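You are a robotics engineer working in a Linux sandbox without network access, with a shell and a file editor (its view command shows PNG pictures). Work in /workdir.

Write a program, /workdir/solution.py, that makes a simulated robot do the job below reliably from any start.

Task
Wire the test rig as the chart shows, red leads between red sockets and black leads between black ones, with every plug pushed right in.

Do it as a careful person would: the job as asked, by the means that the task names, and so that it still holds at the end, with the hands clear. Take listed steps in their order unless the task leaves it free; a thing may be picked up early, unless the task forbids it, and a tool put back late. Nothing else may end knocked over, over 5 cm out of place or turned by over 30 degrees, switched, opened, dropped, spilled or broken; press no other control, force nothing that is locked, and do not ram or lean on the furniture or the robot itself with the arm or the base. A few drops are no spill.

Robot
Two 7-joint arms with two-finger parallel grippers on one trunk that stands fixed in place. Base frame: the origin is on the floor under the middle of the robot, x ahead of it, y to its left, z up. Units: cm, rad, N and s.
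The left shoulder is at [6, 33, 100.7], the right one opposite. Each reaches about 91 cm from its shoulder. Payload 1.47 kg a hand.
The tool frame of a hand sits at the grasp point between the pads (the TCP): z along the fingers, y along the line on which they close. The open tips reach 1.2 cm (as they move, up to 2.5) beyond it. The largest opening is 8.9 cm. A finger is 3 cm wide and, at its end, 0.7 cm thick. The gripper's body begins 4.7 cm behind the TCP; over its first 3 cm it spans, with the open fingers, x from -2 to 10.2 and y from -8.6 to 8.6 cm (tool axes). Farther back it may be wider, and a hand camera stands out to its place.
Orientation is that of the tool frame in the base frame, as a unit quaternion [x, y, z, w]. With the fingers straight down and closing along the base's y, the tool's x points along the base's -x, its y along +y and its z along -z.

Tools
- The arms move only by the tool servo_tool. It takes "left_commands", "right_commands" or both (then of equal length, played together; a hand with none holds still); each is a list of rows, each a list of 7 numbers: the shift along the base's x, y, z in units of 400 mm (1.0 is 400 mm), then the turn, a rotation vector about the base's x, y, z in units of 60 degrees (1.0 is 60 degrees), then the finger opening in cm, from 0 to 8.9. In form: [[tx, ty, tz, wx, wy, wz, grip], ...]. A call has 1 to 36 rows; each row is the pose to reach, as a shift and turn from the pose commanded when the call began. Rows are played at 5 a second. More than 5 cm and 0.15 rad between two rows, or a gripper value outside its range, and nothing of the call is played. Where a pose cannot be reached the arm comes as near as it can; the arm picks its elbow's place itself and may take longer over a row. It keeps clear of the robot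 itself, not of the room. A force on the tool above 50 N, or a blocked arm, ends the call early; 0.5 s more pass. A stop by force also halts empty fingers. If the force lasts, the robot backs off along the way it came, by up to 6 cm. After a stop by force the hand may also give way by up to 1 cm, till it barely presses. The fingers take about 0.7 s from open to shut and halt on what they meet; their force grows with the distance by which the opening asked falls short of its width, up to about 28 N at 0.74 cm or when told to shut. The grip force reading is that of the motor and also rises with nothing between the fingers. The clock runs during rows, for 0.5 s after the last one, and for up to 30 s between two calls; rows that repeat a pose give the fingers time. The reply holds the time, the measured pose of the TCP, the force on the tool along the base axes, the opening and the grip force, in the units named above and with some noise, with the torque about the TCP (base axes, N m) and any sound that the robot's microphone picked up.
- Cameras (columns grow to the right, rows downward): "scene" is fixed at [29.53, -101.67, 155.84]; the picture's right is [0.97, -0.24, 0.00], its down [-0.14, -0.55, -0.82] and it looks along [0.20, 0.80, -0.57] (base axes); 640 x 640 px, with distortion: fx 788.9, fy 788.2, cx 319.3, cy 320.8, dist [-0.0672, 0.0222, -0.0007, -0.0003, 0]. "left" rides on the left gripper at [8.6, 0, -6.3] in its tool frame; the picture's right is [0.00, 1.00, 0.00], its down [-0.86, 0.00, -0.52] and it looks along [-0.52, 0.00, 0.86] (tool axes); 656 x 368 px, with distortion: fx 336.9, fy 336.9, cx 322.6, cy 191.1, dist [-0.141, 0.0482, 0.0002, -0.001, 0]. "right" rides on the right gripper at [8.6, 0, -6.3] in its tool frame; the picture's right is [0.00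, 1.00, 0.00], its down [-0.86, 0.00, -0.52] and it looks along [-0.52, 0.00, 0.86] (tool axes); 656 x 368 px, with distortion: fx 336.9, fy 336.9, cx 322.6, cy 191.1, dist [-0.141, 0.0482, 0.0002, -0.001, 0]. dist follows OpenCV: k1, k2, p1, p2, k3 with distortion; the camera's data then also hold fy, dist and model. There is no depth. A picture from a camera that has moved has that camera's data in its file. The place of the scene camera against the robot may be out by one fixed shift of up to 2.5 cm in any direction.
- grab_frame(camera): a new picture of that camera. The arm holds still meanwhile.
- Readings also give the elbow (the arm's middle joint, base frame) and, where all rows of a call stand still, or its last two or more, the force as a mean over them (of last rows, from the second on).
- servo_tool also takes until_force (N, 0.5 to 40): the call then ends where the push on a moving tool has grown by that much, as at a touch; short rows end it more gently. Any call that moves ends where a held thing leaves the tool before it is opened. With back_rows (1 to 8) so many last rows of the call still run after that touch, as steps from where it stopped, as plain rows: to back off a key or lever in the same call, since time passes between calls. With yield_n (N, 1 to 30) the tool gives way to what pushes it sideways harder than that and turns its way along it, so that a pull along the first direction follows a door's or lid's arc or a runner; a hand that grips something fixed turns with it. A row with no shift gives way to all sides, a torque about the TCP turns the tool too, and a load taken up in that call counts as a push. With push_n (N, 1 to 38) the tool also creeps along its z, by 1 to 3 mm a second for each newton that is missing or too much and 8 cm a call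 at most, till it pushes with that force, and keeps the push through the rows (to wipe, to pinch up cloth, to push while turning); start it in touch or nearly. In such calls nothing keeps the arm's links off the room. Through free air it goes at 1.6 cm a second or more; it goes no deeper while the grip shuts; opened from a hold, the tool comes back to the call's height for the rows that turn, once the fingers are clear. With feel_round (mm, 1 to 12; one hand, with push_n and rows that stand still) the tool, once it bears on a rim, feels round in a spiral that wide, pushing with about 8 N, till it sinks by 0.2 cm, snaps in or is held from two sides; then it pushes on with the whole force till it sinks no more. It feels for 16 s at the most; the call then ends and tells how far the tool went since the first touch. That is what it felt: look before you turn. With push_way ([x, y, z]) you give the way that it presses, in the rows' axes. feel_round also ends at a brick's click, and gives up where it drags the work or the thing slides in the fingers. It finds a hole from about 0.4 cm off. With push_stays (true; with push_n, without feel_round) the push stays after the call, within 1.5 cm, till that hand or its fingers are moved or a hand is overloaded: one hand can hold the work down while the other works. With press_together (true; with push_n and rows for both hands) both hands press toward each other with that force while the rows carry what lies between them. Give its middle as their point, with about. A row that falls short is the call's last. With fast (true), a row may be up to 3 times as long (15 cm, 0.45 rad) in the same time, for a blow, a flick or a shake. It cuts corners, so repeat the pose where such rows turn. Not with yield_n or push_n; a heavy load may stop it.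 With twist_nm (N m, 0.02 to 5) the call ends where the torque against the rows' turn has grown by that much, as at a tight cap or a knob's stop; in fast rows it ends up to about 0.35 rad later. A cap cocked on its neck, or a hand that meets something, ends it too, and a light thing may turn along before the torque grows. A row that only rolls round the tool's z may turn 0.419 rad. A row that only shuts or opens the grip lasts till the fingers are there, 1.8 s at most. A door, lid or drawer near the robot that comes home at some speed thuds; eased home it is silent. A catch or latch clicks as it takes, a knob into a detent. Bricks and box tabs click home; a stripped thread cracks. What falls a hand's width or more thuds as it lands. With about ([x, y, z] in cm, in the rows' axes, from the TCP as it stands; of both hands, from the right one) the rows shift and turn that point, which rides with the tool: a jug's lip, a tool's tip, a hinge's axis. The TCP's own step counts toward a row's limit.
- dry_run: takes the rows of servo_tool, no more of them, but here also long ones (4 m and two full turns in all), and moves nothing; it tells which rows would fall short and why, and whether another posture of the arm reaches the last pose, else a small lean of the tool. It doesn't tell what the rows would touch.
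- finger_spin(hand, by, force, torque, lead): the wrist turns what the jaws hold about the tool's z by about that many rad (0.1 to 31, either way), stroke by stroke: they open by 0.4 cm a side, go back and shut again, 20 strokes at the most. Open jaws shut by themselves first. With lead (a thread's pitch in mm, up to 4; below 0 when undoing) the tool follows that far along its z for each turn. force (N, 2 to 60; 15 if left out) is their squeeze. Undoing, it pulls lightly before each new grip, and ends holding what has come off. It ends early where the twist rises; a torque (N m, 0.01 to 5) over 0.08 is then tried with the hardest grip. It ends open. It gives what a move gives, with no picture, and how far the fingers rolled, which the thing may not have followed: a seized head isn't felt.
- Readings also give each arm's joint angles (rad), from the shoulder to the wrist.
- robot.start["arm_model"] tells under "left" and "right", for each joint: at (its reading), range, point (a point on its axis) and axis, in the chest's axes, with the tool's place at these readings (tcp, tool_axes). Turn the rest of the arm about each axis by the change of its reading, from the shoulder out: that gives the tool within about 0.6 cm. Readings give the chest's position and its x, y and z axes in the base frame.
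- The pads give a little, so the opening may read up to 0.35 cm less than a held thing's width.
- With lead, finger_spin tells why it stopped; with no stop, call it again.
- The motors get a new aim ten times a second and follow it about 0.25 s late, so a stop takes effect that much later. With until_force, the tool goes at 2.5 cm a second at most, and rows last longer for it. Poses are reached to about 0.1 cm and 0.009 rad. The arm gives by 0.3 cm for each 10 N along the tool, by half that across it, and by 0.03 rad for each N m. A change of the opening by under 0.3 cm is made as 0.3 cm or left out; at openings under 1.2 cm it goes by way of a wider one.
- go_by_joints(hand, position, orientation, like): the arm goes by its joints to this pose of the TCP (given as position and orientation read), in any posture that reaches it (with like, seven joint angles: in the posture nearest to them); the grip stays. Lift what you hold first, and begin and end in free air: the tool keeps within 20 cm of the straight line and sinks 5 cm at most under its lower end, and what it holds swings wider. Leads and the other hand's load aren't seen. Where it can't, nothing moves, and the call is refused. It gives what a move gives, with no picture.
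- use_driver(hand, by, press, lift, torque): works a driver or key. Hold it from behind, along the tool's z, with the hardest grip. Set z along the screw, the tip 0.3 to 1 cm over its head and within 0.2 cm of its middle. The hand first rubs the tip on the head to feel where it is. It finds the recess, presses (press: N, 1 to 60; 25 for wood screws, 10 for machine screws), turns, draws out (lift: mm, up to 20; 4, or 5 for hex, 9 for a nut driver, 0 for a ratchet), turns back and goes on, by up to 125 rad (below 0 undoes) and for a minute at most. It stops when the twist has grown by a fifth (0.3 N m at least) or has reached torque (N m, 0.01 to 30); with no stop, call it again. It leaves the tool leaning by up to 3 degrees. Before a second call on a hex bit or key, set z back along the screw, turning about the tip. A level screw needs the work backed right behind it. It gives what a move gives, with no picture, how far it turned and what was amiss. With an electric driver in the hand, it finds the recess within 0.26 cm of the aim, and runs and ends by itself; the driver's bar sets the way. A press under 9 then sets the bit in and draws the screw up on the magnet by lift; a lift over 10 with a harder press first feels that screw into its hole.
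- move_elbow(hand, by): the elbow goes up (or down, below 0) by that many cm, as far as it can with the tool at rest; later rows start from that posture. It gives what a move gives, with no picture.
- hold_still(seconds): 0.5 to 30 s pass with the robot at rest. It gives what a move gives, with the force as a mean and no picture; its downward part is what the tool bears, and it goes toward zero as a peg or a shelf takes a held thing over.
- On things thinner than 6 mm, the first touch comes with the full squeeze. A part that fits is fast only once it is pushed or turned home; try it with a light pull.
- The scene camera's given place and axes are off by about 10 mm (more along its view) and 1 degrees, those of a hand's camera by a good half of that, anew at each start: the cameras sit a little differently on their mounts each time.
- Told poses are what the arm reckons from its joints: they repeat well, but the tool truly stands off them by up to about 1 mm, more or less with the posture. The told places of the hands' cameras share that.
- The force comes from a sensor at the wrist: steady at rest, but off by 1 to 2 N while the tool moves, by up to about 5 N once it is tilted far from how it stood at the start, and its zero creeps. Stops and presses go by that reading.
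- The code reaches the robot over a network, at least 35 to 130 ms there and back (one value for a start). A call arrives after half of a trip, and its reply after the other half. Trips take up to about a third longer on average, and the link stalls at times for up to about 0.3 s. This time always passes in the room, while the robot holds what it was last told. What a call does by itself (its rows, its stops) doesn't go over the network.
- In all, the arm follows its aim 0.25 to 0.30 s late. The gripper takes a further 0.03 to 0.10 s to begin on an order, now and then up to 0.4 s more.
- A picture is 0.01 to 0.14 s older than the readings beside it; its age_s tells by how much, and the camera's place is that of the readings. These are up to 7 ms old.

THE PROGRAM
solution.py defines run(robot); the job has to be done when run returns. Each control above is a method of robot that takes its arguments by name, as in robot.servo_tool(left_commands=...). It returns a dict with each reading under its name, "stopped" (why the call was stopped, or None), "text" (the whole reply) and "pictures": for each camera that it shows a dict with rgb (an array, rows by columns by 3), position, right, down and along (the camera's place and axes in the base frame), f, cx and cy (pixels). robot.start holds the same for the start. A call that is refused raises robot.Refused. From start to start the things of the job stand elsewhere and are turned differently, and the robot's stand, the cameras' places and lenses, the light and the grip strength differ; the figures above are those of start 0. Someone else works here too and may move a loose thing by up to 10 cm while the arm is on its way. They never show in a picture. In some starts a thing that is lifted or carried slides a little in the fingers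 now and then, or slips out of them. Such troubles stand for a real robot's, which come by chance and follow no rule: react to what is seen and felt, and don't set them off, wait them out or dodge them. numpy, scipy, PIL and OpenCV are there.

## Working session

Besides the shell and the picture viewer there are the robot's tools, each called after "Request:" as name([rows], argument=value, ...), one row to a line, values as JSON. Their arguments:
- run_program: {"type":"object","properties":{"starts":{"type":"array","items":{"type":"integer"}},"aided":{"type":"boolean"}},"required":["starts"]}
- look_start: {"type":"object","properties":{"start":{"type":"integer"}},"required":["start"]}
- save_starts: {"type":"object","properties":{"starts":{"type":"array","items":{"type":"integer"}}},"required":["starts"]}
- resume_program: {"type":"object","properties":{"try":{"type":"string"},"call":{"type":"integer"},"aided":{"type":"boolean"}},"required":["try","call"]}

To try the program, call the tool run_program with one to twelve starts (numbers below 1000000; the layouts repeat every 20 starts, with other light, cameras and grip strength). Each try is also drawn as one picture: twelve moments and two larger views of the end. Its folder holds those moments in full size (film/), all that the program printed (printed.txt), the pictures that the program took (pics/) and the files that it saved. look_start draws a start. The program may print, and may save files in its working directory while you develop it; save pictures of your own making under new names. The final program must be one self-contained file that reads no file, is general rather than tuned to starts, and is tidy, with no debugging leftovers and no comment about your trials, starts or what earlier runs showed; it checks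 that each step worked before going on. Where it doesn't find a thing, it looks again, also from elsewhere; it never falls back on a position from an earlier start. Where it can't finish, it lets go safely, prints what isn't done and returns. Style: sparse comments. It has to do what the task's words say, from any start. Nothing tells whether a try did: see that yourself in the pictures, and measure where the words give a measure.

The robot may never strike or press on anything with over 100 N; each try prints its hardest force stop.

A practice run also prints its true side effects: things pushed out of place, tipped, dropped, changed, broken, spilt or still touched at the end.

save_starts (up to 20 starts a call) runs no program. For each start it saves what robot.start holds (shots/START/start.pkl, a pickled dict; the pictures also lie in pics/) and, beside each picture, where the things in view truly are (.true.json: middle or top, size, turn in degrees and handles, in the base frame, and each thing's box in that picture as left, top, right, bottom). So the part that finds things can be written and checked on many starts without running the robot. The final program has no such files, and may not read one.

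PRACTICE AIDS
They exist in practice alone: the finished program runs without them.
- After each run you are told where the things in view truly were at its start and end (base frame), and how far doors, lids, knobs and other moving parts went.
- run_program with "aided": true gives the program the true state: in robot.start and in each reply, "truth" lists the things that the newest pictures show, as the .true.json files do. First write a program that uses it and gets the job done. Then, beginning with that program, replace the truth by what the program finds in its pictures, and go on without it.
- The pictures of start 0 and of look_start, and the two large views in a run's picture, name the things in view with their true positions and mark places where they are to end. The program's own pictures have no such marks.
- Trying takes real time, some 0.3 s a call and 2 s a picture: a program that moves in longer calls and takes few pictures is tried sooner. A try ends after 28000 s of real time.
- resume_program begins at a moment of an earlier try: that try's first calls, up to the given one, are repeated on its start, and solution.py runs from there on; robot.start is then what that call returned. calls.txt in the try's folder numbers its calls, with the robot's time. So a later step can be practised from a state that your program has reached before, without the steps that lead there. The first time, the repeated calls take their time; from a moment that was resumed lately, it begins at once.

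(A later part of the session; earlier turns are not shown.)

```bash
cd /workdir; cat src/40_sockets.py src/50_world.py src/55_leads.py
```

```text
# ---------------------------------------------------------------- sockets

def fit_disc(view, guess, least=0.6):
    """The pixel at the middle of a socket's disc near `guess`, from its rim; None if unclear."""
    angles = np.linspace(0, 2 * np.pi, 48, endpoint=False)
    spokes = np.c_[np.cos(angles), np.sin(angles), 0 * angles]
    radii = np.arange(0.5, 1.42, 0.02)
    green = np.ascontiguousarray(view.rgb[..., 1]).astype(np.float32)
    centre = np.array(guess, float)
    for _ in range(3):
        uv = view.project(centre + spokes[:, None] * radii[:, None])[0]
        profile = lookup(green, uv)
        slope = ndimage.gaussian_filter1d(profile, 3, axis=1, order=1, mode="nearest")
        peak = slope.argmax(1)
        weight = np.maximum(slope - 0.5 * slope.max(1, keepdims=True), 0)
        weight *= np.abs(np.arange(len(radii)) - peak[:, None]) < 8
        rim = (weight * radii).sum(1) / (weight.sum(1) + 1e-6)
        rows = np.arange(len(angles))
        inner, outer = profile[rows, np.maximum(peak - 9, 0)], profile[rows, np.minimum(peak + 9, len(radii) - 1)]
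        good = view.inside(uv).all(1) & (outer > 1.35 * inner + 6) & (peak > 2) & (peak < len(radii) - 3)
        if good.mean() < least:
            return None
        xy = spokes[good, :2] * rim[good, None]
        fit = least_squares(lambda c: norm(xy - c[:2]) - c[2], [0, 0, SOCKET_R], loss="cauchy", f_scale=0.02)
        centre[:2] += fit.x[:2]
    if (np.abs(fit.fun) < 0.05).sum() < least * len(angles) or abs(fit.x[2] / SOCKET_R - 1) > 0.22:
        return None
    return view.project(centre)[0]


def find_pairs(view, z):
    """Pixels of (red, black) socket pairs, for box tops near height z."""
    cell = 0.12
    grid = level_grid(view.p[0] - 30, view.p[0] + 50, view.p[1] - 45, view.p[1] + 45, z, cell)
    flat = view.sample(view.rgb, grid).astype(np.float32)
    r = np.hypot(*np.mgrid[-11:12, -11:12]) * cell
    pattern = np.clip((r - SOCKET_R) / 0.2 + 0.5, 0, 1).astype(np.float32)
    match = np.pad(cv2.matchTemplate(np.ascontiguousarray(flat[..., 1]), pattern, cv2.TM_CCOEFF_NORMED), 11)
    found = {colour: [] for colour in COLOURS}
    for i, j in np.argwhere((match > 0.7) & (match == ndimage.maximum_filter(match, 11))):
        patch = flat[i - 11:i + 12, j - 11:j + 12]
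        if patch[..., 1].std() < 6:
            continue
        pixel = fit_disc(view, grid[i, j], 0.75)
        if pixel is not None:
            tint = redness(patch[(r > 0.5) & (r < 0.75)].mean(0)) - redness(patch[r > 1.1].mean(0))
            found["red" if tint > 0.17 else "black"].append((pixel, view.at_height(pixel, z)[0]))
    return [np.array([red[0], black[0]]) for red in found["red"] for black in found["black"]
            if abs(norm(red[1] - black[1]) / PAIR_GAP - 1) < 0.2 and unit(red[1] - black[1])[1] > 0.8]


def match_pairs(views, z):
    """Socket pairs seen in at least two views, as (places, sightings), from left to right."""
    groups = []
    for view in views:
        if not hasattr(view, "pairs"):
            view.pairs = find_pairs(view, z)
        for pixels in view.pairs:
            middle = view.at_height(pixels, z).mean(0)
            group = next((g for g in groups if norm(g[0] - middle) < 4.2), None)
            if group is None:
                groups.append((middle, [(view, pixels)]))
            else:
                group[1].append((view, pixels))
    pairs = []
    for _, seen in groups:
        origins = np.array([view.p for view, _ in seen])
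        if norm(origins - origins[0]).max() > 6:
            rays = np.array([view.rays(pixels) for view, pixels in seen])
            places = np.array([triangulate(origins, rays[:, k]) for k in range(2)])
            if abs(places[:, 2].mean() - z) < 5 and abs(norm((places[0] - places[1])[:2]) - PAIR_GAP) < 0.45:
                pairs.append((places, seen))
    return sorted(pairs, key=lambda pair: -pair[0][0, 1])


def adjust(sockets, sightings, mounts):
    """Refine the sockets' places and the hand cameras' mounts together, in place."""
    keys = list(sockets)
    views = list({id(view): view for view, _, _ in sightings}.values())
    seen = [[(keys.index(key), pixel) for v, key, pixel in sightings if v is view] for view in views]
    seen = [(np.array([k for k, _ in s]), np.array([pixel for _, pixel in s])) for s in seen]
    spread = np.tile([0.4, 0.4, 0.5, 0.01, 0.01, 0.01], 2)
    known = np.array([sockets[key] for key in keys])

    def residuals(x):
        places = x[12:].reshape(-1, 3)
        out = [x[:12] / spread * 0.03, (places - known).ravel() * 0.01, (places[::2, 2] - places[1::2, 2])]
        for view, (index, pixels) in zip(views, seen):
            view.place(x[:6] if view.hand == "left" else x[6:12])
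            uv, depth = view.project(places[index])
            out.append(((uv - pixels) * depth[:, None] / view.focal).ravel())
        return np.concatenate(out)

    fit = least_squares(residuals, np.r_[mounts["left"], mounts["right"], known.ravel()],
                        loss="soft_l1", f_scale=0.08, x_scale="jac", max_nfev=40)
    mounts["left"][:], mounts["right"][:] = fit.x[:6], fit.x[6:12]
    sockets.update(zip(keys, fit.x[12:].reshape(-1, 3)))
    return float(np.sqrt(np.mean(residuals(fit.x)[12 + known.size:] ** 2)))


# ---------------------------------------------------------------- obstacles

# Each unit: its ports, its top's extent about them (back, front, left, right) and its height.
UNITS = (((0,), (10.6, 3.4, 14.3, 5.5), 6.4),
         ((1, 2, 3), (8.6, 3.4, 13.3, 13.5), 5.8),
         ((4, 5), (13.6, 3.4, 13.3, 14.6), 7.8))
NOMINAL_BENCH = 74.0


class World:
    def __init__(self, wall):
        self.bench, self.wall = NOMINAL_BENCH, wall
        self.boxes, self.facing, self.plugged = [], {}, []
        self.chart_x, self.front = 200.0, 0.0

    def set_rig(self, sockets):
        self.boxes, floors = [], []
        for ports, (back, front, left, right), height in UNITS:
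            keys = [(PORTS[i], colour) for i in ports for colour in COLOURS]
            places = np.array([sockets[key] for key in keys])
            middle, side = places.mean(0), unit((places[0] - places[-1]) * [1, 1, 0])
            axes = np.column_stack([np.cross(side, UP), side, UP])
            self.boxes.append((middle, axes, np.array([-front, -right, -height]), np.array([back, left, 0.0])))
            self.facing.update({key: np.arctan2(axes[1, 0], axes[0, 0]) for key in keys})
            floors.append(middle[2] - height)
        self.bench = float(np.mean(floors))
        self.chart_x, self.front = self.boxes[1][0][0] + 12, self.boxes[1][0][0] - 21

    def rig_distance(self, points):
        d = np.full(points.shape[:-1], 99.0)
        for middle, axes, low, high in self.boxes:
            d = np.minimum(d, box_distance((points - middle) @ axes, low, high))
        return d

    def distance(self, points):
        """To everything fixed but the bench top."""
        x, y, z = points[..., 0], points[..., 1], points[..., 2]
        chart = np.maximum(0.9 * (self.chart_x - x) + 0.4 * (z - self.bench), z - self.bench - 32)
        mast = np.hypot(x + 9, y) - 4
        d = np.minimum(np.minimum(self.wall - y, mast), np.minimum(chart, self.rig_distance(points)))
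        for place in self.plugged:
            d = np.minimum(d, segment_distance(points, place, place + 4 * UP) - BARREL_R)
        return d

    def dark_sides(self, view):
        """The pixels that show the black sides of the amplifier and the crossover."""
        mask = np.zeros(view.rgb.shape[:2], np.uint8)
        steps = np.linspace(0, 1, 12)[:, None]
        for middle, axes, low, high in self.boxes[:2]:
            rim = np.array([[low[0], low[1], 0], [low[0], high[1], 0], [high[0], high[1], 0], [high[0], low[1], 0]])
            rim = middle + rim @ axes.T
            for a, b in zip(rim, np.roll(rim, -1, 0)):
                if np.dot(np.cross(UP, b - a), view.p - a) > -3:
                    top = a + steps * (b - a)
                    uv = view.project(np.array([top, top + low[2] * UP]))[0]
                    for i in range(len(steps) - 1):
                        quad = np.r_[uv[0, i:i + 2], uv[1, i:i + 2][::-1]]
                        if quad.min() > -900:
                            cv2.fillPoly(mask, [quad.round().astype(np.int32)], 1)
        return mask

    def hidden(self, eye, points):
        """Whether a unit stands between the eye and each point."""
        out = np.zeros(points.shape[:-1], bool)
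        for middle, axes, low, high in self.boxes:
            o, d = (eye - middle) @ axes, (points - eye) @ axes
            d = np.where(np.abs(d) < 1e-6, 1e-6, d)
            t0, t1 = (low - o) / d, (high - 0.25 - o) / d
            enter = np.minimum(t0, t1).max(-1)
            out |= (enter < np.maximum(t0, t1).min(-1)) & (enter > 0) & (enter < 1)
        return out


def find_wall(views, world, sockets):
    """Where the bench's wood gives way to the wall at its left end."""
    out = sockets["OUT", "red"]
    cell, start = 0.25, out[1] + 8
    grid = level_grid(out[0] - 20, out[0] - 8, start, start + 24, world.bench, cell)
    edges = []
    for view in views:
        if view.inside(view.project(grid)[0]).mean() > 0.9:
            rgb = view.sample(view.rgb, grid).astype(float) + 8
            warmth = np.median(np.log(rgb[..., 0] / rgb[..., 2]), 0)
            steps = [np.median(warmth[i - 10:i]) - np.median(warmth[i:i + 10]) + warmth[i - 1] - warmth[i + 1]
                     for i in range(10, len(warmth) - 10)]
            if max(steps) > 0.15:
                edges.append(start + cell * (10 + int(np.argmax(steps))))
    return float(np.median(edges)) if edges else None


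# ---------------------------------------------------------------- plugs and leads

LEAD_LENGTH = (36.0, 43.5)


class Plug:
    def __init__(self, colour, centre, axis, score=1.0, socket=None):
        self.colour, self.centre, self.axis, self.score, self.socket = colour, centre, axis, score, socket
        self.mate, self.cord = None, np.zeros((0, 3))

    @property
    def tail(self):
        return self.centre - self.axis * (BARREL_L / 2 + SLEEVE_L)

    @property
    def tip(self):
        return self.centre + self.axis * (BARREL_L / 2 + PIN_L)


def disc(radius):
    size = 2 * int(round(radius)) + 1
    return cv2.getStructuringElement(cv2.MORPH_ELLIPSE, (size, size))


def finger_mask(view, opening):
    """The pixels that the camera's own fingers may cover."""
    mask = np.zeros(view.rgb.shape[:2], np.uint8)
    tip = FINGER_TIP - 1.3 * (opening / 8.9) ** 3
    for side in (-1, 1):
        corners = np.array([[x, side * (opening / 2 + y), z] for x in (-1.65, 0, 1.65)
                            for z, thick in ((tip + 0.15, 0.8), (tip - 2.2, 1.2), (tip - 5, 1.6)) for y in (-0.15, thick)])
        uv = view.project((corners - CAMERA_PLACE) @ CAMERA_AXES @ view.told_R.T + view.told_p)[0]
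        cv2.fillConvexPoly(mask, cv2.convexHull(uv[uv[:, 0] > -900].astype(np.int32)), 1)
    return mask


def add_maps(view, world):
    """How red, black and golden each pixel is, and where each colour could be told at all."""
    if hasattr(view, "cord_map"):
        return
    rgb = cv2.GaussianBlur(view.rgb.astype(np.float32), (0, 0), 0.7)
    scale = view.scale = view.focal[0] * abs(view.R[2, 2]) ** 0.5 / (view.p[2] - world.bench - 1)
    tint = redness(rgb)
    red = np.clip((tint - np.clip(np.median(tint), 0, 0.12) - 0.08) / 0.24, 0, 1)
    level = np.log(rgb.max(-1) + 10)
    around = cv2.morphologyEx(cv2.GaussianBlur(level, (0, 0), 1), cv2.MORPH_CLOSE, disc(1.5 * scale))
    not_red = 1 - np.clip(2 * red, 0, 1)
    black = np.clip((around - level - 0.15) / 0.6, 0, 1) * not_red
    matt = cv2.morphologyEx(level, cv2.MORPH_OPEN, disc(max(1, 0.17 * scale)))
    solid = np.clip((around - matt - 0.2) / 0.45, 0, 1) * not_red
    yellow = (rgb[..., 1] - rgb[..., 2]) / (rgb[..., 1] + rgb[..., 2] + 16)
    gold = np.clip((yellow - cv2.morphologyEx(yellow, cv2.MORPH_OPEN, disc(0.6 * scale)) - 0.03) / 0.12, 0, 1)
    free = 1 - finger_mask(view, view.opening).astype(np.float32)
    lit = np.clip((around - np.percentile(around, 60) + 1.15) / 0.3, 0, 1).astype(np.float32)
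    lit = cv2.erode(lit, disc(0.15 * scale))
    view.cord_map = {"red": cv2.GaussianBlur(red, (0, 0), 0.09 * scale),
                     "black": cv2.GaussianBlur(black, (0, 0), 0.09 * scale)}
    view.plug_map = {"red": cv2.GaussianBlur(np.clip(1.3 * red, 0, 1), (0, 0), 0.07 * scale),
                     "black": cv2.GaussianBlur(solid, (0, 0), 0.07 * scale)}
    view.thick_map = {c: cv2.GaussianBlur(view.plug_map[c], (0, 0), 0.45 * scale) for c in COLOURS}
    view.gold_map = cv2.GaussianBlur(gold * not_red, (0, 0), 0.08 * scale)
    clear = 1 - cv2.dilate(world.dark_sides(view), disc(0.2 * scale)).astype(np.float32)
    view.open_map = {"red": free, "black": free * clear * np.maximum(lit, np.clip(2 * black, 0, 1))}


def visibility(view, world, colour, points):
    return view.sample(view.open_map[colour], points) * ~world.hidden(view.p, points)


def plug_fit(view, colour, centres, axes, band):
    """How well plugs at these poses explain the picture, about 1 at best."""
    ray = unit(centres - view.p)
    slant = np.abs((ray * axes).sum(-1, keepdims=True))
    side = unit(np.cross(ray, axes))
    along = np.cross(side, ray)
    upright = np.sqrt(1 - np.minimum(slant, 1) ** 2)
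    half = BARREL_L / 2 * upright
    end = half + 0.75 * BARREL_R * slant
    one = np.ones_like(half)

    def mean(image, u, w):
        return view.sample(image, centres[:, None] + u[..., None] * along[:, None]
                           + (w * one)[..., None] * side[:, None]).mean(1)

    image = view.plug_map[colour]
    flank_u, flank_w = half * np.repeat([-0.85, -0.4, 0, 0.4, 0.85], 2), np.tile([-1, 1], 5)
    flanks = mean(image, flank_u, flank_w * (BARREL_R - band)) - mean(image, flank_u, flank_w * (BARREL_R + band))
    nose_w, back_w = np.array([-0.4, 0.4]), np.array([-0.5, 0.5])
    nose = mean(image, np.tile(end - band, 2), nose_w) - mean(image, np.tile(end + band, 2), nose_w * 1.15)
    back = mean(image, np.tile(band - end, 2), back_w) - mean(image, np.tile(-end - band, 2), back_w * 1.2)
    sleeve = mean(image, -half - upright * np.array([0.5, 1.0, 1.5]), np.zeros(3))
    pin_u = half + upright * np.array([0.5, 0.8, 1.1, 1.4])
    pin = mean(view.gold_map, pin_u, np.zeros(4)) - 0.4 * mean(image, pin_u, np.zeros(4))
    return 0.45 * flanks + 0.15 * nose + 0.1 * back + 0.12 * sleeve + 0.25 * pin


def fit_plug(views, world, colour, centre, axis=None, reach=0.5):
    """The plug that best explains the views near a place; None if too few of them see it."""
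    ring = centre + np.r_[np.zeros((1, 3)), 1.2 * np.eye(3)[:2], -1.2 * np.eye(3)[:2]]
    weights = np.array([visibility(view, world, colour, ring).mean() ** 2 * view.scale ** 0.5 for view in views])
    order = [i for i in np.argsort(-weights)[:5] if weights[i] > 0.3 * views[i].scale ** 0.5]
    if len(order) < 2:
        return None
    random = np.random.default_rng(1)

    def score(C, A, band):
        fits = np.array([plug_fit(views[i], colour, C, A, band) for i in order])
        sunk = np.maximum(world.bench + 0.5 - C[:, 2] + 1.2 * np.abs(A[:, 2]), 0)
        return weights[order] @ fits / weights[order].sum() - 0.3 * sunk - 0.02 * np.abs(A[:, 2])

    count = 700
    C = centre + random.normal(size=(count, 3)) * reach * [0.6, 0.6, 0.5]
    A = unit(random.normal(size=(count, 3)) * [1, 1, 0.6] if axis is None
             else axis + 0.25 * random.normal(size=(count, 3)))
    for spread, band in ((0.3, 0.3), (0.22, 0.28), (0.16, 0.25), (0.12, 0.22), (0.08, 0.2), (0.05, 0.2), (0.035, 0.2)):
        best = np.argsort(-score(C, A, band))[:24 if spread > 0.1 else 10]
        pick = np.r_[best, random.choice(best, 240)]
        noise = random.normal(size=(2, len(pick), 3)) * (np.arange(len(pick)) >= len(best))[:, None]
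        C, A = C[pick] + spread * noise[0], unit(A[pick] + 0.7 * spread * noise[1])
    scores = score(C, A, 0.2)
    best = np.argsort(-scores)[:20]
    best = best[A[best] @ A[best[0]] > 0.9]
    return Plug(colour, C[best].mean(0), unit(A[best].mean(0)), float(scores.max()))


def find_plugs(views, world, sockets, colour):
    """Loose plugs of one colour, the clearest first."""
    row = np.array(list(sockets.values()))
    heights = world.bench + np.arange(0.6, 16, 0.3)
    seeds = []
    for view in views:
        add_maps(view, world)
    for view in views:
        thick = view.thick_map[colour] * view.open_map[colour]
        peaks = np.argwhere((thick > 0.52) & (thick == ndimage.maximum_filter(thick, int(1.5 * view.scale))))
        if not len(peaks):
            continue
        rays = view.rays(peaks[:, ::-1])
        rays = rays[rays[:, 2] < -0.4]
        points = view.p + rays[:, None] * ((heights - view.p[2]) / rays[:, 2:])[..., None]
        others = [v for v in views if v is not view]
        seen = np.array([visibility(v, world, colour, points) for v in others])
        value = np.array([v.sample(v.thick_map[colour], points) for v in others])
        agree = (seen * value).sum(0) / (seen.sum(0) + 0.25) - 0.004 * (heights - world.bench)
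        agree[(world.rig_distance(points) < 0.35) | (points[..., 1] > world.wall - 1)
              | (points[..., 0] > world.chart_x - 2) | (points[..., 1] < row[:, 1].min() - 16)] = 0
        seeds += [(agree[i].max(), points[i, agree[i].argmax()]) for i in range(len(points))]
    tried, plugs = [], []
    for strength, place in sorted(seeds, key=lambda seed: -seed[0]):
        near_socket = (norm((row - place)[:, :2]) < 1.1) & (place[2] - row[:, 2] < 0.5)
        seated = any(segment_distance(place, s, s + 3.5 * UP) < 1.3 for s in world.plugged)
        if strength < 0.42 or near_socket.any() or seated or any(norm(place - p) < 1.1 for p in tried):
            continue
        tried.append(place)
        plug = fit_plug(views, world, colour, place)
        if plug and plug.score > 0.5 and not any(norm(plug.centre - s - 1.4 * UP) < 1.3 for s in world.plugged):
            plugs.append(plug)
    kept = []
    for plug in sorted(plugs, key=lambda p: -p.score):
        if all(segment_distance(plug.centre, k.tail, k.tip) > 1.05 for k in kept):
            kept.append(plug)
    return kept


def trace(views, world, start, ends, width=160):
    """Follow the cord from a plug. Returns the best (score, path) to each end reached, and the best open path."""
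    step, colour = 0.8, start.colour
    cone = np.array([(0, 0)] + [(a, b + a * 9) for a in (0.11, 0.25, 0.45)
                                for b in np.arange(8) * np.pi / 4])
    bend, spin = cone.T
    paths, heads, totals = start.tail[None, None], -start.axis[None], np.zeros(1)
    arrivals, open_best = {}, (-np.inf, None)
    for n in range(1, int(LEAD_LENGTH[1] / step) + 1):
        u, v = across(heads)
        ways = (heads[:, None] * np.cos(bend)[:, None] + np.sin(bend)[:, None]
                * (u[:, None] * np.cos(spin)[:, None] + v[:, None] * np.sin(spin)[:, None]))
        points = paths[:, -1, None] + step * ways
        seen = np.array([visibility(view, world, colour, points) for view in views])
        value = np.array([view.sample(view.cord_map[colour], points) for view in views])
        gain = ((seen * value).sum(0) + 0.1) / (seen.sum(0) + 0.3) - 0.45
        buried = np.maximum(0.12 - np.minimum(points[..., 2] - world.bench + 3 * (points[..., 0] < world.front),
                                              world.rig_distance(points)), 0)
        score = totals[:, None] + gain - 1.6 * bend ** 2 - 2 * buried
        order = np.argsort(-score.ravel())[:8 * width]
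        parent, child = np.divmod(order, len(cone))
        points, ways, score = points[parent, child], ways[parent, child], score[parent, child]
        if n > 4:
            earlier = paths[parent, :-3]
            gaps = norm(earlier - points[:, None])
            nearest = gaps.argmin(1)
            tangent = unit(paths[parent, nearest + 1] - paths[parent, nearest])
            score = score - 0.9 * (gaps.min(1) < 0.55) * (np.abs((tangent * ways).sum(1)) > 0.85)
        order = np.argsort(-score)
        cells = np.c_[np.round(points[order] / [0.25, 0.25, 0.35]), np.round(ways[order] * 2.5)]
        order = order[np.sort(np.unique(cells, axis=0, return_index=True)[1])]
        # No one place may fill the beam, or a fork's other branch is lost.
        zone = np.unique(np.round(points[order] / 2.0), axis=0, return_inverse=True)[1].ravel()
        rank = np.array([np.cumsum(zone == z) * (zone == z) for z in range(zone.max() + 1)]).sum(0)
        order = order[rank <= 28][:width]
        paths = np.concatenate([paths[parent[order]], points[order, None]], 1)
        heads, totals = ways[order], score[order]
        if totals[0] > open_best[0]:
            open_best = (totals[0], paths[0])
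        if n * step >= LEAD_LENGTH[0]:
            for end in ends:
                miss = norm(paths[:, -1] - end.tail)
                fit = np.where((miss < 1.1) & (heads @ end.axis > 0.5), totals / n - 0.02 * miss, -np.inf)
                if fit.max() > arrivals.get(end, (-np.inf,))[0]:
                    arrivals[end] = (float(fit.max()), paths[fit.argmax()])
    return arrivals, open_best[1]
```

```bash
cd /workdir; cat src/60_arm.py src/70_plan.py src/80_job.py
```

```text
# ---------------------------------------------------------------- moving

class Trouble(Exception):
    """A step that did not work; the job takes another look and tries again."""


class Arm:
    def __init__(self, job, hand):
        self.job, self.hand, self.world = job, hand, job.world
        start = job.robot.start
        self.kin = Kinematics(start["arm_model"][hand], np.array(start["chest position"], float))
        self.mount = np.zeros(6)
        self.grip = float(np.clip(self.read("gripper_width"), 0, 8.9))
        self.aim = self.pose
        self.other = None

    def read(self, name):
        return np.array(self.job.readings[f"{self.hand}_{name}"], float)

    @property
    def q(self):
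        return self.read("joint angles")

    @property
    def pose(self):
        return self.read("position"), Rotation.from_quat(self.read("orientation")).as_matrix()

    def look(self):
        picture = self.job.robot.grab_frame(camera=self.hand)["pictures"][self.hand]
        return View(picture, self.mount, self.hand, float(self.read("gripper_width")))

    def clearance(self, Q, with_other=True):
        """For each posture, the room left round the arm's links and round the hand."""
        shape = Q.shape[:-1]
        balls = self.kin.balls(Q.reshape(-1, 7))
        room = np.minimum(self.world.distance(balls), balls[..., 2] - self.world.bench)
        post = self.kin.shoulder
        room[:, 8:] = np.minimum(room[:, 8:], segment_distance(balls[:, 8:], post - 27 * UP, post + 3 * UP) - 8)
        if with_other:
            theirs = cKDTree(np.r_[self.other.kin.balls(self.other.q)[0], self.other.kin.shoulder[None]])
            room = np.minimum(room, theirs.query(balls, distance_upper_bound=30)[0] - 7.5)
        room -= BALL_RADII
        links = len(ARM_RADII)
        return room[:, :links].min(1).reshape(shape), room[:, links:].min(1).reshape(shape)

    def comfort(self, Q):
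        """A cost that grows near joint limits and obstacles."""
        links = self.clearance(Q)[0]
        return 6 * np.maximum(0.55 - self.kin.margin(Q), 0) + 0.35 * np.maximum(5 - links, 0)

    def postures(self, p, R, with_other=True):
        """Clear postures that reach the pose."""
        Q, ok = self.kin.solve(np.r_[self.q[None], self.kin.seeds(p)], p, R)
        Q = Q[ok & (self.kin.margin(Q) > 0.15)]
        if not len(Q):
            return Q
        links, hand = self.clearance(Q, with_other)
        elbow = self.kin.forward(Q)[2][:, 3]
        Q = Q[(links > 1.2) & (hand > 0.3) & (elbow[:, 2] > self.kin.shoulder[2] + 3)]
        return Q[[i for i in range(len(Q)) if not (np.abs(Q[:i] - Q[i]).max(1) < 0.25).any()]]

    def play(self, poses, grip=None, **options):
        """Go through the poses; the reason is returned if the move was stopped."""
        if grip is not None:
            self.grip = float(grip)
        for first in range(0, len(poses), 36):
            p0, R0 = self.aim
            rows = [[*map(float, np.r_[(p - p0) / 40, turn_between(R0, R) / (np.pi / 3)]), self.grip]
                    for p, R in poses[first:first + 36]]
            reply = self.job.call("servo_tool", **{f"{self.hand}_commands": rows}, **options)
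            self.aim = poses[first:first + 36][-1]
            if reply["stopped"] or norm(self.aim[0] - self.pose[0]) > 0.45:
                self.aim = self.pose
            if reply["stopped"]:
                return reply["stopped"]
        return None

    def move(self, p, R=None, grip=None, step=3.0, **options):
        goal = (np.array(p, float), self.aim[1] if R is None else R)
        return self.play(interpolate([self.aim, goal], step), grip, **options)

    def set_grip(self, grip):
        self.play([self.aim], grip)

    def end_of(self, poses, hand_room=0.3):
        """The posture in which the tool path would end; None if it can't be followed safely."""
        path, ok = self.kin.follow(self.q[None], [p for p, _ in poses], [R for _, R in poses])
        links, hand = self.clearance(path[:, 0])
        now = self.clearance(self.q[None])
        if (ok[0] and self.kin.margin(path).min() > min(0.12, self.kin.margin(self.q) - 0.02)
                and links.min() > min(1.0, now[0][0] - 0.2) and hand.min() > min(hand_room, now[1][0] - 0.2)):
            return path[-1, 0]
        return None

    def joint_route(self, goal, floor):
        """Joint waypoints to a posture that keep the hand over `floor`; None if none is found."""
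        ends = np.array([self.q, goal])
        need_links = min(1.5, self.clearance(ends)[0].min() - 0.3)
        need_hand = min(3.0, self.clearance(ends)[1].min() - 0.3)
        floor = min(floor, self.kin.balls(ends)[:, len(ARM_RADII):, 2].min() - 1)

        def clear(a, b):
            Q = np.linspace(a, b, int(np.abs(b - a).max() / 0.08) + 2)
            links, hand = self.clearance(Q)
            return (links.min() > need_links and hand.min() > need_hand
                    and self.kin.balls(Q)[:, len(ARM_RADII):, 2].min() > floor)

        if clear(*ends):
            return ends
        random = np.random.default_rng(0)
        for spread in np.linspace(0.15, 0.8, 200):
            via = np.clip(ends.mean(0) + spread * random.normal(size=7), self.kin.low + 0.3, self.kin.high - 0.3)
            if clear(ends[0], via) and clear(via, ends[1]):
                return np.array([ends[0], via, ends[1]])
        return None

    def take_posture(self, goal):
        route = self.joint_route(goal, self.world.bench + 22)
        if route is None:
            return False
        for a, b in zip(route[:-1], route[1:]):
            hops = int(np.ceil(np.max(np.abs(b - a) / [1.1, 0.8, 1.1, 0.8, 1.2, 1.0, 3.2])))
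            for q in np.linspace(a, b, hops + 1)[1:]:
                p, R = (x[0] for x in self.kin.forward(q)[:2])
                try:
                    reply = self.job.call("go_by_joints", hand=self.hand, position=p.tolist(),
                                          orientation=Rotation.from_matrix(R).as_quat().tolist(), like=q.tolist())
                except self.job.robot.Refused:
                    return False
                self.aim = self.pose
                if reply["stopped"]:
                    return False
        return True

    def go(self, poses):
        """Bring the empty hand to the handiest of some poses in free air; False if it reaches none."""
        lines = []
        for p, R in poses:
            angle = norm(turn_between(self.aim[1], R))
            if angle < 1.3:
                line = interpolate([self.aim, (p, R)], 4.0, 0.13)
                end = self.end_of(line, 2.5)
                if end is not None:
                    lines.append((self.comfort(end[None])[0] + angle, line))
        lines.sort(key=lambda option: option[0])
        if lines and lines[0][0] < 1.6:
            return self.play(lines[0][1]) is None
        Q = np.concatenate([self.postures(p, R) for p, R in poses])
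        if len(Q):
            cost = self.comfort(Q) + 0.4 * norm(Q - self.q) + 0.5 * np.abs(Q[:, 4]) + 0.3 * np.abs(Q[:, 2])
            if any(self.take_posture(q) for q in Q[np.argsort(cost)[:3]]):
                return True
        return bool(lines) and self.play(lines[0][1]) is None

    def look_from(self, eye, target, yaws=np.arange(-3, 4) * 0.6):
        """A picture of `target` from `eye`, its top toward one of the yaws; None if out of reach."""
        eye = np.array(eye, float)
        along = unit(np.asarray(target, float) - eye)
        rotations = [frame(along, np.cross(along, heading(yaw))) @ CAMERA_AXES.T for yaw in yaws]
        return self.look() if self.go([(eye - R @ CAMERA_PLACE, R) for R in rotations]) else None

    def park(self):
        side = np.sign(self.kin.shoulder[1])
        p = self.kin.shoulder + ([22, -1, 15] if side > 0 else [24, -14, 15])
        if norm(self.pose[0] - p) > 2:
            self.go([(p, frame(-UP, heading(yaw))) for yaw in (-0.9, -0.3, 0.3, 0.9)])


# ---------------------------------------------------------------- planning

HOVER, LOOK_HEIGHT = 2.0, 11.0


def hand_distance(points, opening):
    """From points in the tool frame to the hand."""
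    folded = np.concatenate([points[..., :1], np.abs(points[..., 1:2]), points[..., 2:]], -1)
    half = opening / 2
    parts = [((-1.5, half, 0.3), (1.5, half + 0.7, FINGER_TIP)), ((-1.5, half, -2.0), (1.5, half + 1.0, 0.3)),
             ((-1.5, 0, -4.7), (1.5, half + 3.0, -1.8)), ((-2.2, 0, -9), (2.2, 5.8, -4.7)),
             ((-6, 0, -16), (4, 5, -8))]
    return np.min([box_distance(folded, *part) for part in parts] + [norm(points - CAMERA_PLACE) - 1.7], 0)


class Grasp:
    """The hand on a plug's barrel, leaning toward its cord, the finger ends just short of its shoulder."""

    def __init__(self, plug, roll, lean, opening, back=0.25, depth=0.55):
        self.roll, self.lean, self.opening, self.back, self.depth = roll, lean, opening, back, depth
        a = plug.axis
        inward = turn(a * roll) @ unit(-UP + a * a[2] + [1e-3, 0, 0] - a * a[0] * 1e-3)
        self.R = frame(np.cos(lean) * inward + np.sin(lean) * a, -a)
        along = BARREL_L / 2 - back - FINGER_TIP * np.sin(lean) - FINGER_HALF * np.cos(lean)
        self.p = plug.centre + along * a + (depth - FINGER_TIP * np.cos(lean) - FINGER_HALF * np.sin(lean)) * inward
        self.retreat = -inward
        self.centre, self.axis = (plug.centre - self.p) @ self.R, a @ self.R
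        self.cost = 0.0

    def again(self, plug):
        return Grasp(plug, self.roll, self.lean, self.opening, self.back, self.depth)

    def over(self, place, yaw, height):
        """The tool pose that has the pin upright, its tip `height` over a place."""
        R = frame(-UP, heading(yaw)) @ frame(self.axis, np.array([0.0, 0.0, 1.0])).T
        return place + height * UP - R @ (self.centre + self.axis * (BARREL_L / 2 + PIN_L)), R


def grasps(world, plug, clutter):
    """Ways to take a plug, the cheapest first. `clutter` has rows of (x, y, z, radius)."""
    lying = plug.centre[2] < world.bench + 1.3
    rolls = (0, 0.2, -0.2) if lying else np.arange(-5, 7) * np.pi / 6 if abs(plug.axis[2]) > 0.5 else np.arange(-3, 4) * 0.35
    clutter = clutter[norm(clutter[:, :3] - plug.centre) < 22]
    options = []
    for roll, lean in itertools.product(rolls, np.radians([12, 17, 6, 23])):
        best = None
        for opening in (3.0, 2.4, 1.9):
            grasp = Grasp(plug, roll, lean, opening)
            tips = np.array([[x, y * (opening / 2 + t), z] for x in (-1.5, 0, 1.5) for y in (-1, 1)
                             for t, z in ((0, FINGER_TIP), (0.7, FINGER_TIP), (1.0, 0.3), (1.0, -1.8))])
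            tips = grasp.p + tips @ grasp.R.T
            short = max(0.0, 0.08 - np.minimum(tips[:, 2] - world.bench, world.rig_distance(tips)).min())
            balls = grasp.p + HAND_BALLS[:15, :3] @ grasp.R.T
            room = (np.minimum(world.distance(balls), balls[:, 2] - world.bench) - HAND_BALLS[:15, 3]).min()
            if short > 0.3 or room < 0.1:
                continue
            local = (clutter[None, :, :3] - grasp.p - np.arange(0, 8, 1.0)[:, None, None] * grasp.retreat) @ grasp.R
            gap = hand_distance(local, opening).min(0) - clutter[:, 3]
            pinched = (box_distance(local[0], (-1.6, -opening / 2, -1), (1.6, opening / 2, FINGER_TIP - 0.1))
                       < clutter[:, 3])
            grasp.cost = (8 * short + 1.5 * max(0, 1.2 - room) + 3 * pinched.any() + 0.5 * (3.0 - opening)
                          + 6 * np.minimum(np.maximum(0.3 - gap, 0) * np.sqrt(clutter[:, 3] / 0.65), 0.6).max(initial=0)
                          + 4 * abs(lean - np.radians(12)) + (2.5 if lying else 0.2) * abs(roll))
            if best is None or grasp.cost < best.cost:
                best = grasp
        if best is not None:
            options.append(best)
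    return sorted(options, key=lambda grasp: grasp.cost)


def carry_route(world, grasp, socket, yaw, swing):
    """Waypoints from the grasp to the pose over the socket."""
    end = grasp.over(socket, yaw, HOVER)
    high = socket[2] + 9
    lifted = grasp.p + 4 * grasp.retreat
    raised = lifted * [1, 1, 0] + max(high, lifted[2]) * UP
    route = [(grasp.p, grasp.R), (lifted, grasp.R), (raised, grasp.R)]
    if swing:
        route.append((0.7 * raised + 0.3 * (end[0] * [1, 1, 0] + high * UP), turn(swing * UP) @ grasp.R))
    return route + [(end[0] * [1, 1, 0] + high * UP, end[1]), end]


class Plan:
    def __init__(self, cost, arm, posture, grasp, yaw, swing):
        self.cost, self.arm, self.posture, self.grasp, self.yaw, self.swing = cost, arm, posture, grasp, yaw, swing


def simulate(arm, starts, paths):
    """A cost for each start posture and tool path; infinite where the arm can't follow."""
    length = max(map(len, paths))
    padded = [path + path[-1:] * (length - len(path)) for path in paths]
    positions = np.array([[p for p, _ in path] for path in padded]).swapaxes(0, 1)
    rotations = np.array([[R for _, R in path] for path in padded]).swapaxes(0, 1)
    Q, ok = arm.kin.follow(np.array(starts), positions, rotations)
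    margin = arm.kin.margin(Q).min(0)
    cost = np.full(len(paths), np.inf)
    ok &= margin > 0.13
    if ok.any():
        links, hand = (room.min(0) for room in arm.clearance(Q[:, ok], with_other=False))
        travel = np.abs(np.diff(Q[:, ok], axis=0)).sum((0, 2))
        cost[ok] = np.where((links > 0.8) & (hand > -0.45),
                            5 * np.maximum(0.5 - margin[ok], 0) + 0.5 * np.maximum(4 - links, 0) + 0.08 * travel, np.inf)
    return cost


def plan_insertion(arms, world, options, socket, facing):
    """The best arm, posture, grasp and way to take a plug to a socket; None if there is none."""
    best = None
    for grasp, arm in itertools.product(options, arms):
        if best is not None and best.cost < grasp.cost + 1.2:
            break
        if max(norm(grasp.p - arm.kin.shoulder), norm(socket - arm.kin.shoulder)) > 92:
            continue
        look = (grasp.p + LOOK_HEIGHT * grasp.retreat, grasp.R)
        postures = arm.postures(*look, with_other=False)[:12]
        choices, starts, paths = [], [], []
        for offset, swing in itertools.product((0, 0.3, -0.3, 0.6, -0.6, 0.9, -0.9), (0, 1.5, -1.5)):
            route = carry_route(world, grasp, socket, facing + offset, swing)
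            angle = norm(turn_between(route[-3][1], route[-2][1]))
            if angle > 2.6 or (swing and angle > norm(turn_between(grasp.R, route[-1][1])) - 0.5):
                continue
            seated = grasp.over(socket, facing + offset, -PIN_L)
            away = seated[0] - 5 * heading(facing + offset)
            path = interpolate([look] + route + [seated, (away, seated[1]), (away + 12 * UP, seated[1])], 5.0, 0.2)
            for posture in postures:
                choices.append((0.8 * offset ** 2 + 0.3 * abs(swing), facing + offset, swing))
                starts.append(posture)
                paths.append(path)
        if not paths:
            continue
        cost = simulate(arm, starts, paths) + [choice[0] for choice in choices] + grasp.cost
        i = int(cost.argmin())
        if np.isfinite(cost[i]) and (best is None or cost[i] < best.cost):
            best = Plan(cost[i], arm, starts[i], grasp, *choices[i][1:])
    return best


# ---------------------------------------------------------------- the job

class Job:
    def __init__(self, robot):
        self.robot, self.readings = robot, dict(robot.start)
        self.world = World(wall=200.0)
        self.arms = {hand: Arm(self, hand) for hand in HANDS}
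        self.left, self.right = self.arms["left"], self.arms["right"]
        self.left.other, self.right.other = self.right, self.left
        # Until the wall has been seen, only the room that the left arm already takes is known to be free.
        self.world.wall = float(max((self.left.kin.balls(self.left.q)[0, :, 1] + BALL_RADII).max(), 47.0))
        self.sockets, self.sightings = {}, []

    def call(self, name, **arguments):
        reply = getattr(self.robot, name)(**arguments)
        self.readings.update(reply)
        return reply

    def survey_rig(self):
        """Find the twelve sockets and calibrate both hand cameras on them; returns the views."""
        top = self.world.bench + 6.7
        views = [View(self.robot.start["pictures"][hand], arm.mount, hand, arm.grip) for hand, arm in self.arms.items()]
        first = [view.at_height(pixels, top)[0, 0] for view in views for pixels in find_pairs(view, top)]
        row = float(np.median(first)) if first else 55.0
        for arm in self.arms.values():
            arm.move(arm.pose[0] * [1, 1, 0] + [0, 0, max(arm.pose[0][2], top + 26)], grip=8.9)
        self.left.park()
        for arm, ys in ((self.right, (-6, -26)), (self.left, (12, 30))):
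            arm.other.park()
            for y, back in ((ys[0], 19), (ys[0], 1), (ys[1], 1), (ys[1], 19)):
                view = arm.look_from([row - back, y, top + 28], [row - 12, y, top - 6], (0, 0.5, -0.5, 1.0, -1.0))
                if view is not None:
                    views.append(view)
        pairs = match_pairs(views, top)
        if len(pairs) != len(PORTS):
            raise Trouble(f"{len(pairs)} of {len(PORTS)} socket pairs were found")
        for port, (places, seen) in zip(PORTS, pairs):
            for k, colour in enumerate(COLOURS):
                self.sockets[port, colour] = places[k]
                self.sightings += [(view, (port, colour), pixels[k]) for view, pixels in seen]
        error = adjust(self.sockets, self.sightings, {hand: arm.mount for hand, arm in self.arms.items()})
        self.world.set_rig(self.sockets)
        wall = find_wall(views, self.world, self.sockets)
        if wall is not None:
            self.world.wall = wall - 0.5
        print("SURVEY", error, wall, self.world.bench, self.left.mount, self.right.mount)
        return views
```

```bash
cd /workdir; cat dev/devwrap.py dev/e3.py dev/off.py dev/sheet.py; ls runs/005_start2/pics | head -200 | tr '\n' ' '
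```

```text
# ---- development only
import time as _time, pickle as _pickle
np.set_printoptions(precision=2, suppress=True, linewidth=220)
class _Log:
    def __init__(s, robot):
        s.r = robot; s.start = robot.start; s.Refused = robot.Refused; s.n = 0; s.t0 = _time.time()
    def __getattr__(s, name):
        f = getattr(s.r, name)
        def g(**k):
            t = _time.time()
            try: r = f(**k)
            except s.Refused as e:
                print('  # refused', name, e); raise
            s.n += 1
            h = k.get('hand') or k.get('camera') or ('left' if 'left_commands' in k else 'right')
            if name == 'grab_frame':
                print(f'  #{s.n} look {h}')
            else:
                ex = {a: b for a, b in k.items() if not a.endswith('commands') and a not in ('hand', 'position', 'orientation', 'like')}
                print(f"  #{s.n} {name[:5]} {h} n{len(k.get(h + '_commands', []))} {ex or ''} t{r['time']} real{_time.time() - s.t0:.0f} p{r[h + '_position']} F{r[h + '_contact_force']} w{r[h + '_gripper_width']} q{np.array(r[h + '_joint angles'])}",
                      ('dq %.2f' % np.abs(np.array(k['like']) - r[h + '_joint angles']).max()) if 'like' in k else '', r['stopped'] or '',
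                      [l for l in r['text'].split('\n') if ':' not in l or l.split(':')[0].startswith(('sound', 'heard', 'feel'))] or '')
            return r
        return g
def clutter_of(plugs, skip):
    rows = [np.zeros((0, 4))]
    for p in plugs:
        if p is not skip:
            rows.append(np.c_[p.centre + np.outer([-0.8, -0.4, 0, 0.4, 0.8, 1.8, 2.4, 2.9, -2], p.axis), [0.65] * 5 + [0.2] * 3 + [0.3]])
    return np.concatenate(rows)

def local_views(job, arm, c):
    out = []
    for d in ([-9, 0], [6, 9], [6, -9]):
        v = arm.look_from([c[0] + d[0], c[1] + d[1], job.world.bench + 33], [c[0], c[1], job.world.bench + 3])
        if v: out.append(v)
    return out

def do(job, plug, key, plugs):
    w = job.world; s = job.sockets[key]
    t = _time.time()
    plan = plan_insertion(list(job.arms.values()), w, grasps(w, plug, clutter_of(plugs, plug))[:5], s, w.facing[key])
    if plan is None: print('NO PLAN', plug.centre, plug.axis, key); return None
    arm, g = plan.arm, plan.grasp
    print('PLAN', key, plug.centre, plug.axis, arm.hand, 'cost %.2f' % plan.cost, np.degrees(g.lean), g.roll, g.opening, 'yaw', plan.yaw, plan.swing, plan.posture, _time.time() - t)
    arm.other.park()
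    if not arm.take_posture(plan.posture): print('no posture'); return None
    arm.set_grip(g.opening)
    v1 = arm.look(); arm.move(g.p + 5 * g.retreat, g.R); v2 = arm.look()
    for v in (v1, v2): add_maps(v, w)
    p2 = fit_plug([v1, v2], w, plug.colour, plug.centre, plug.axis, 0.3)
    print('refit', p2.centre, p2.axis, p2.score)
    if plug.centre[2] < w.bench + 0.95 and abs(plug.axis[2]) < 0.12:
        plug.centre[2] = w.bench + BARREL_R; plug.axis = unit(plug.axis * [1, 1, 0])
    g = g.again(plug)
    arm.move(g.p + 1.0 * g.retreat, g.R)
    arm.move(g.p - 0.3 * g.retreat, g.R, step=0.25, until_force=2.5)
    print('touch', (arm.pose[0] - g.p) @ g.retreat)
    arm.move(arm.pose[0] + 0.08 * g.retreat)
    at = arm.pose
    arm.set_grip(0); arm.look()
    g.p = at[0]; g.centre = (plug.centre - at[0]) @ at[1]; g.centre[1] = 0
    route = carry_route(w, g, s, plan.yaw, plan.swing)
    arm.play(interpolate([arm.aim] + route[1:-1], 1.5, 0.08)); arm.look()
    arm.move(*route[-1]); v = arm.look()
    job.robot.grab_frame(camera='scene')
    for k in job.sockets:
        px = fit_disc(v, job.sockets[k], 0.5)
        if px is not None: print('  seen', k, v.at_height(px, job.sockets[k][2])[0] - job.sockets[k])
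    arm.move(*g.over(s, plan.yaw, 0.5))
    st = arm.move(*g.over(s, plan.yaw, -1.9), step=0.2, until_force=4)
    z0 = g.over(s, plan.yaw, 0)[0]
    print('first', arm.pose[0] - z0); arm.look()
    r = job.call('servo_tool', **{arm.hand + '_commands': [[0, 0, 0, 0, 0, 0, 0]] * 6}, push_n=25, push_way=[0, 0, -1], feel_round=4)
    arm.aim = arm.pose
    print('pushed', arm.pose[0] - z0, r['stopped'], [l for l in r['text'].split('\n') if not l.startswith(('left', 'right', 'chest'))]); arm.look()
    r = job.call('hold_still', seconds=0.5); print('rest', arm.pose[0] - z0, r[arm.hand + '_contact_force'])
    arm.set_grip(2.3); print('open', arm.pose[0] - z0)
    arm.move(arm.aim[0] - 4.5 * heading(plan.yaw) + 0.3 * UP, until_force=5); arm.look()
    arm.move(arm.aim[0] - 4 * heading(plan.yaw) + 14 * UP)
    w.plugged.append(s)
    arm.set_grip(8.9)
    job.robot.grab_frame(camera='scene')
    return arm

def run(robot):
    import sys
    sys.stdout = open('log.txt', 'w', buffering=1)
    job = Job(_Log(robot)); w = job.world
    views = job.survey_rig()
    _pickle.dump(dict(sockets=job.sockets, wall=w.wall, mounts={h: a.mount for h, a in job.arms.items()}), open('state.pkl', 'wb'))
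    plugs = {c: [p for p in find_plugs(views, w, job.sockets, c) if p.score > 0.65] for c in COLOURS}
    every = plugs['red'] + plugs['black']
    for (a, b), c in [(CHART[2], 'black'), (CHART[2], 'red')]:
        cand = sorted(plugs[c], key=lambda p: p.centre[1])[:2]
        A, B = sorted(cand, key=lambda p: -p.centre[0])
        arm = do(job, A, (a, c), every)
        if arm is None: return
        vs = local_views(job, arm, B.centre)
        found = [p for p in find_plugs(vs, w, job.sockets, c) if p.score > 0.6]
        print('found', [(p.centre, p.axis, p.score) for p in found], 'was', B.centre)
        B = min(found, key=lambda p: norm(p.centre - B.centre))
        arm = do(job, B, (b, c), [p for p in every if p not in cand])
        if arm is None: return
        local_views(job, arm, job.sockets['WOOFER', 'red'])
import glob,pickle,time,json,sys,os
for f in sorted(glob.glob('/workdir/src/*.py')): exec(compile(open(f).read(),f,'exec'))
np.set_printoptions(precision=2,suppress=True,linewidth=200)
def load(path):
    d=json.load(open(path.replace('.png','.json')))
    d['rgb']=cv2.imread(path)[:,:,::-1].copy()
    return d
def loadrun(run):
    st=pickle.load(open(f'{run}/state.pkl','rb'))
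    w=World(st.get('wall',st['sockets']['OUT','red'][1]+18)); w.set_rig(st['sockets'])
    return st,w
def mkview(f,st,opening=8.9):
    h='left' if 'left' in os.path.basename(f) else 'right'
    v=View(load(f),st['mounts'][h],h,opening); v.name=os.path.basename(f); return v
def draw(v,plugs=(),paths=(),w=None):
    im=v.rgb.copy()
    P=lambda x:np.clip(v.project(np.array(x))[0],-2000,2000).round().astype(np.int32)
    for k,p in enumerate(paths):
        if p is not None and len(p):
            uv=P(p); uv=uv[uv[:,0]>-900]
            if len(uv): cv2.polylines(im,[uv],False,[(0,255,255),(0,255,0),(255,0,255),(255,255,0),(80,120,255),(255,160,0)][k%6],1)
    for p in plugs:
        a=P([p.centre-p.axis*1.35,p.centre+p.axis*1.35,p.tip])
        if (a>-900).all():
            cv2.line(im,tuple(a[0]),tuple(a[1]),(0,255,0),1); cv2.circle(im,tuple(a[2]),3,(0,0,255),1)
            cv2.putText(im,'%.2f'%p.score,tuple(a[2]+4),0,0.35,(255,255,255))
    if w:
        for m,ax,lo,hi in w.boxes:
            for z in (0,lo[2]):
                uv=P(m+np.array([[lo[0],lo[1],z],[hi[0],lo[1],z],[hi[0],hi[1],z],[lo[0],hi[1],z]])@ax.T)
                for q in uv: cv2.circle(im,tuple(q),2,(0,255,255),-1)
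    cv2.putText(im,getattr(v,'name',''),(3,12),0,0.4,(255,255,0))
    return im
def save(ims,out,cols=2):
    ims=list(ims)
    while len(ims)%cols: ims.append(ims[0]*0)
    cv2.imwrite(out,np.vstack([np.hstack(ims[i:i+cols]) for i in range(0,len(ims),cols)])[:,:,::-1])
import sys
from PIL import Image, ImageDraw
def sheet(files, out, cols=2, scale=1.0):
    ims=[Image.open(f).convert('RGB') for f in files]
    ims=[i.resize((int(i.width*scale),int(i.height*scale)),Image.LANCZOS) if scale!=1 else i for i in ims]
    w=max(i.width for i in ims)
    rows=[ims[i:i+cols] for i in range(0,len(ims),cols)]
    H=sum(max(i.height for i in r) for r in rows)
    S=Image.new('RGB',(w*cols,H)); y=0; k=0
    d=ImageDraw.Draw(S)
    for r in rows:
        for j,i in enumerate(r):
            S.paste(i,(j*w,y)); d.text((j*w+3,y+3),files[k].split('/')[-1],fill=(255,255,0)); k+=1
        y+=max(i.height for i in r)
    S.save(out)
if __name__=='__main__':
    sheet(sys.argv[4:],sys.argv[1],int(sys.argv[2]),float(sys.argv[3]))
000_left.json 000_left.png 000_right.json 000_right.png 000_scene.json 000_scene.png 009_right.json 009_right.png 011_right.json 011_right.png 013_right.json 013_right.png 016_right.json 016_right.png 019_left.json 019_left.png 022_left.json 022_left.png 024_left.json 024_left.png 028_left.json 028_left.png 036_right.json 036_right.png 038_right.json 038_right.png 044_right.json 044_right.png 047_right.json 047_right.png 049_right.json 049_right.png 050_scene.json 050_scene.png 053_right.json 053_right.png 056_right.json 056_right.png 060_right.json 060_right.png 064_scene.json 064_scene.png 066_right.json 066_right.png 068_right.json 068_right.png 071_right.json 071_right.png 076_right.json 076_right.png 078_right.json 078_right.png 084_right.json 084_right.png 087_right.json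 087_right.png 089_right.json 089_right.png 090_scene.json 090_scene.png 093_right.json 093_right.png 096_right.json 096_right.png 100_right.json 100_right.png 104_scene.json 104_scene.png 106_right.json 106_right.png 108_right.json 108_right.png 110_right.json 110_right.png 114_right.json 114_right.png 116_right.json 116_right.png 122_right.json 122_right.png 124_right.json 124_right.png 127_right.json 127_right.png 128_scene.json 128_scene.png 131_right.json 131_right.png 133_right.json 133_right.png 138_right.json 138_right.png 141_scene.json 141_scene.png 143_right.json 143_right.png 145_right.json 145_right.png 147_right.json 147_right.png 153_left.json 153_left.png 155_left.json 155_left.png 161_left.json 161_left.png 163_left.json 163_left.png 165_left.json 165_left.png 166_scene.json 166_scene.png 169_left.json 169_left.png 171_left.json 171_left.png 176_left.json 176_left.png 179_scene.json 179_scene.png 181_left.json 181_left.png 183_left.json 183_left.png 
```

View /workdir/runs/005_start2/film.png

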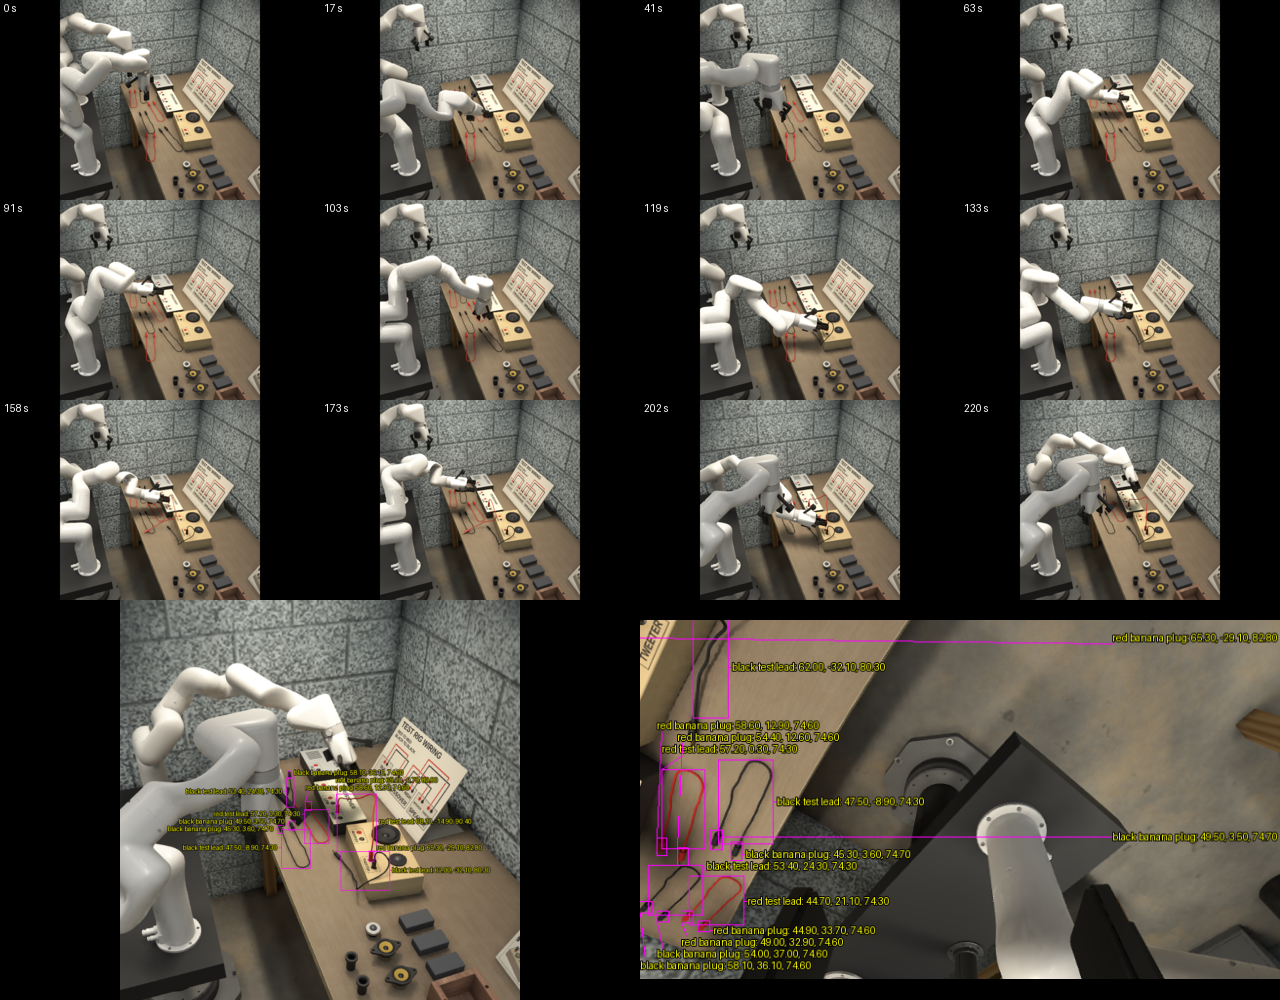

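```bash
cd /workdir; P=runs/005_start2/pics; python3 dev/sheet.py v/a.png 2 1 $P/036_right.png $P/038_right.png $P/044_right.png $P/076_right.png $P/078_right.png $P/084_right.png; python3 dev/sheet.py v/b.png 2 1 $P/087_right.png $P/089_right.png $P/093_right.png $P/096_right.png $P/100_right.png $P/124_right.png $P/127_right.png $P/131_right.png
```

```text
(no output)
```

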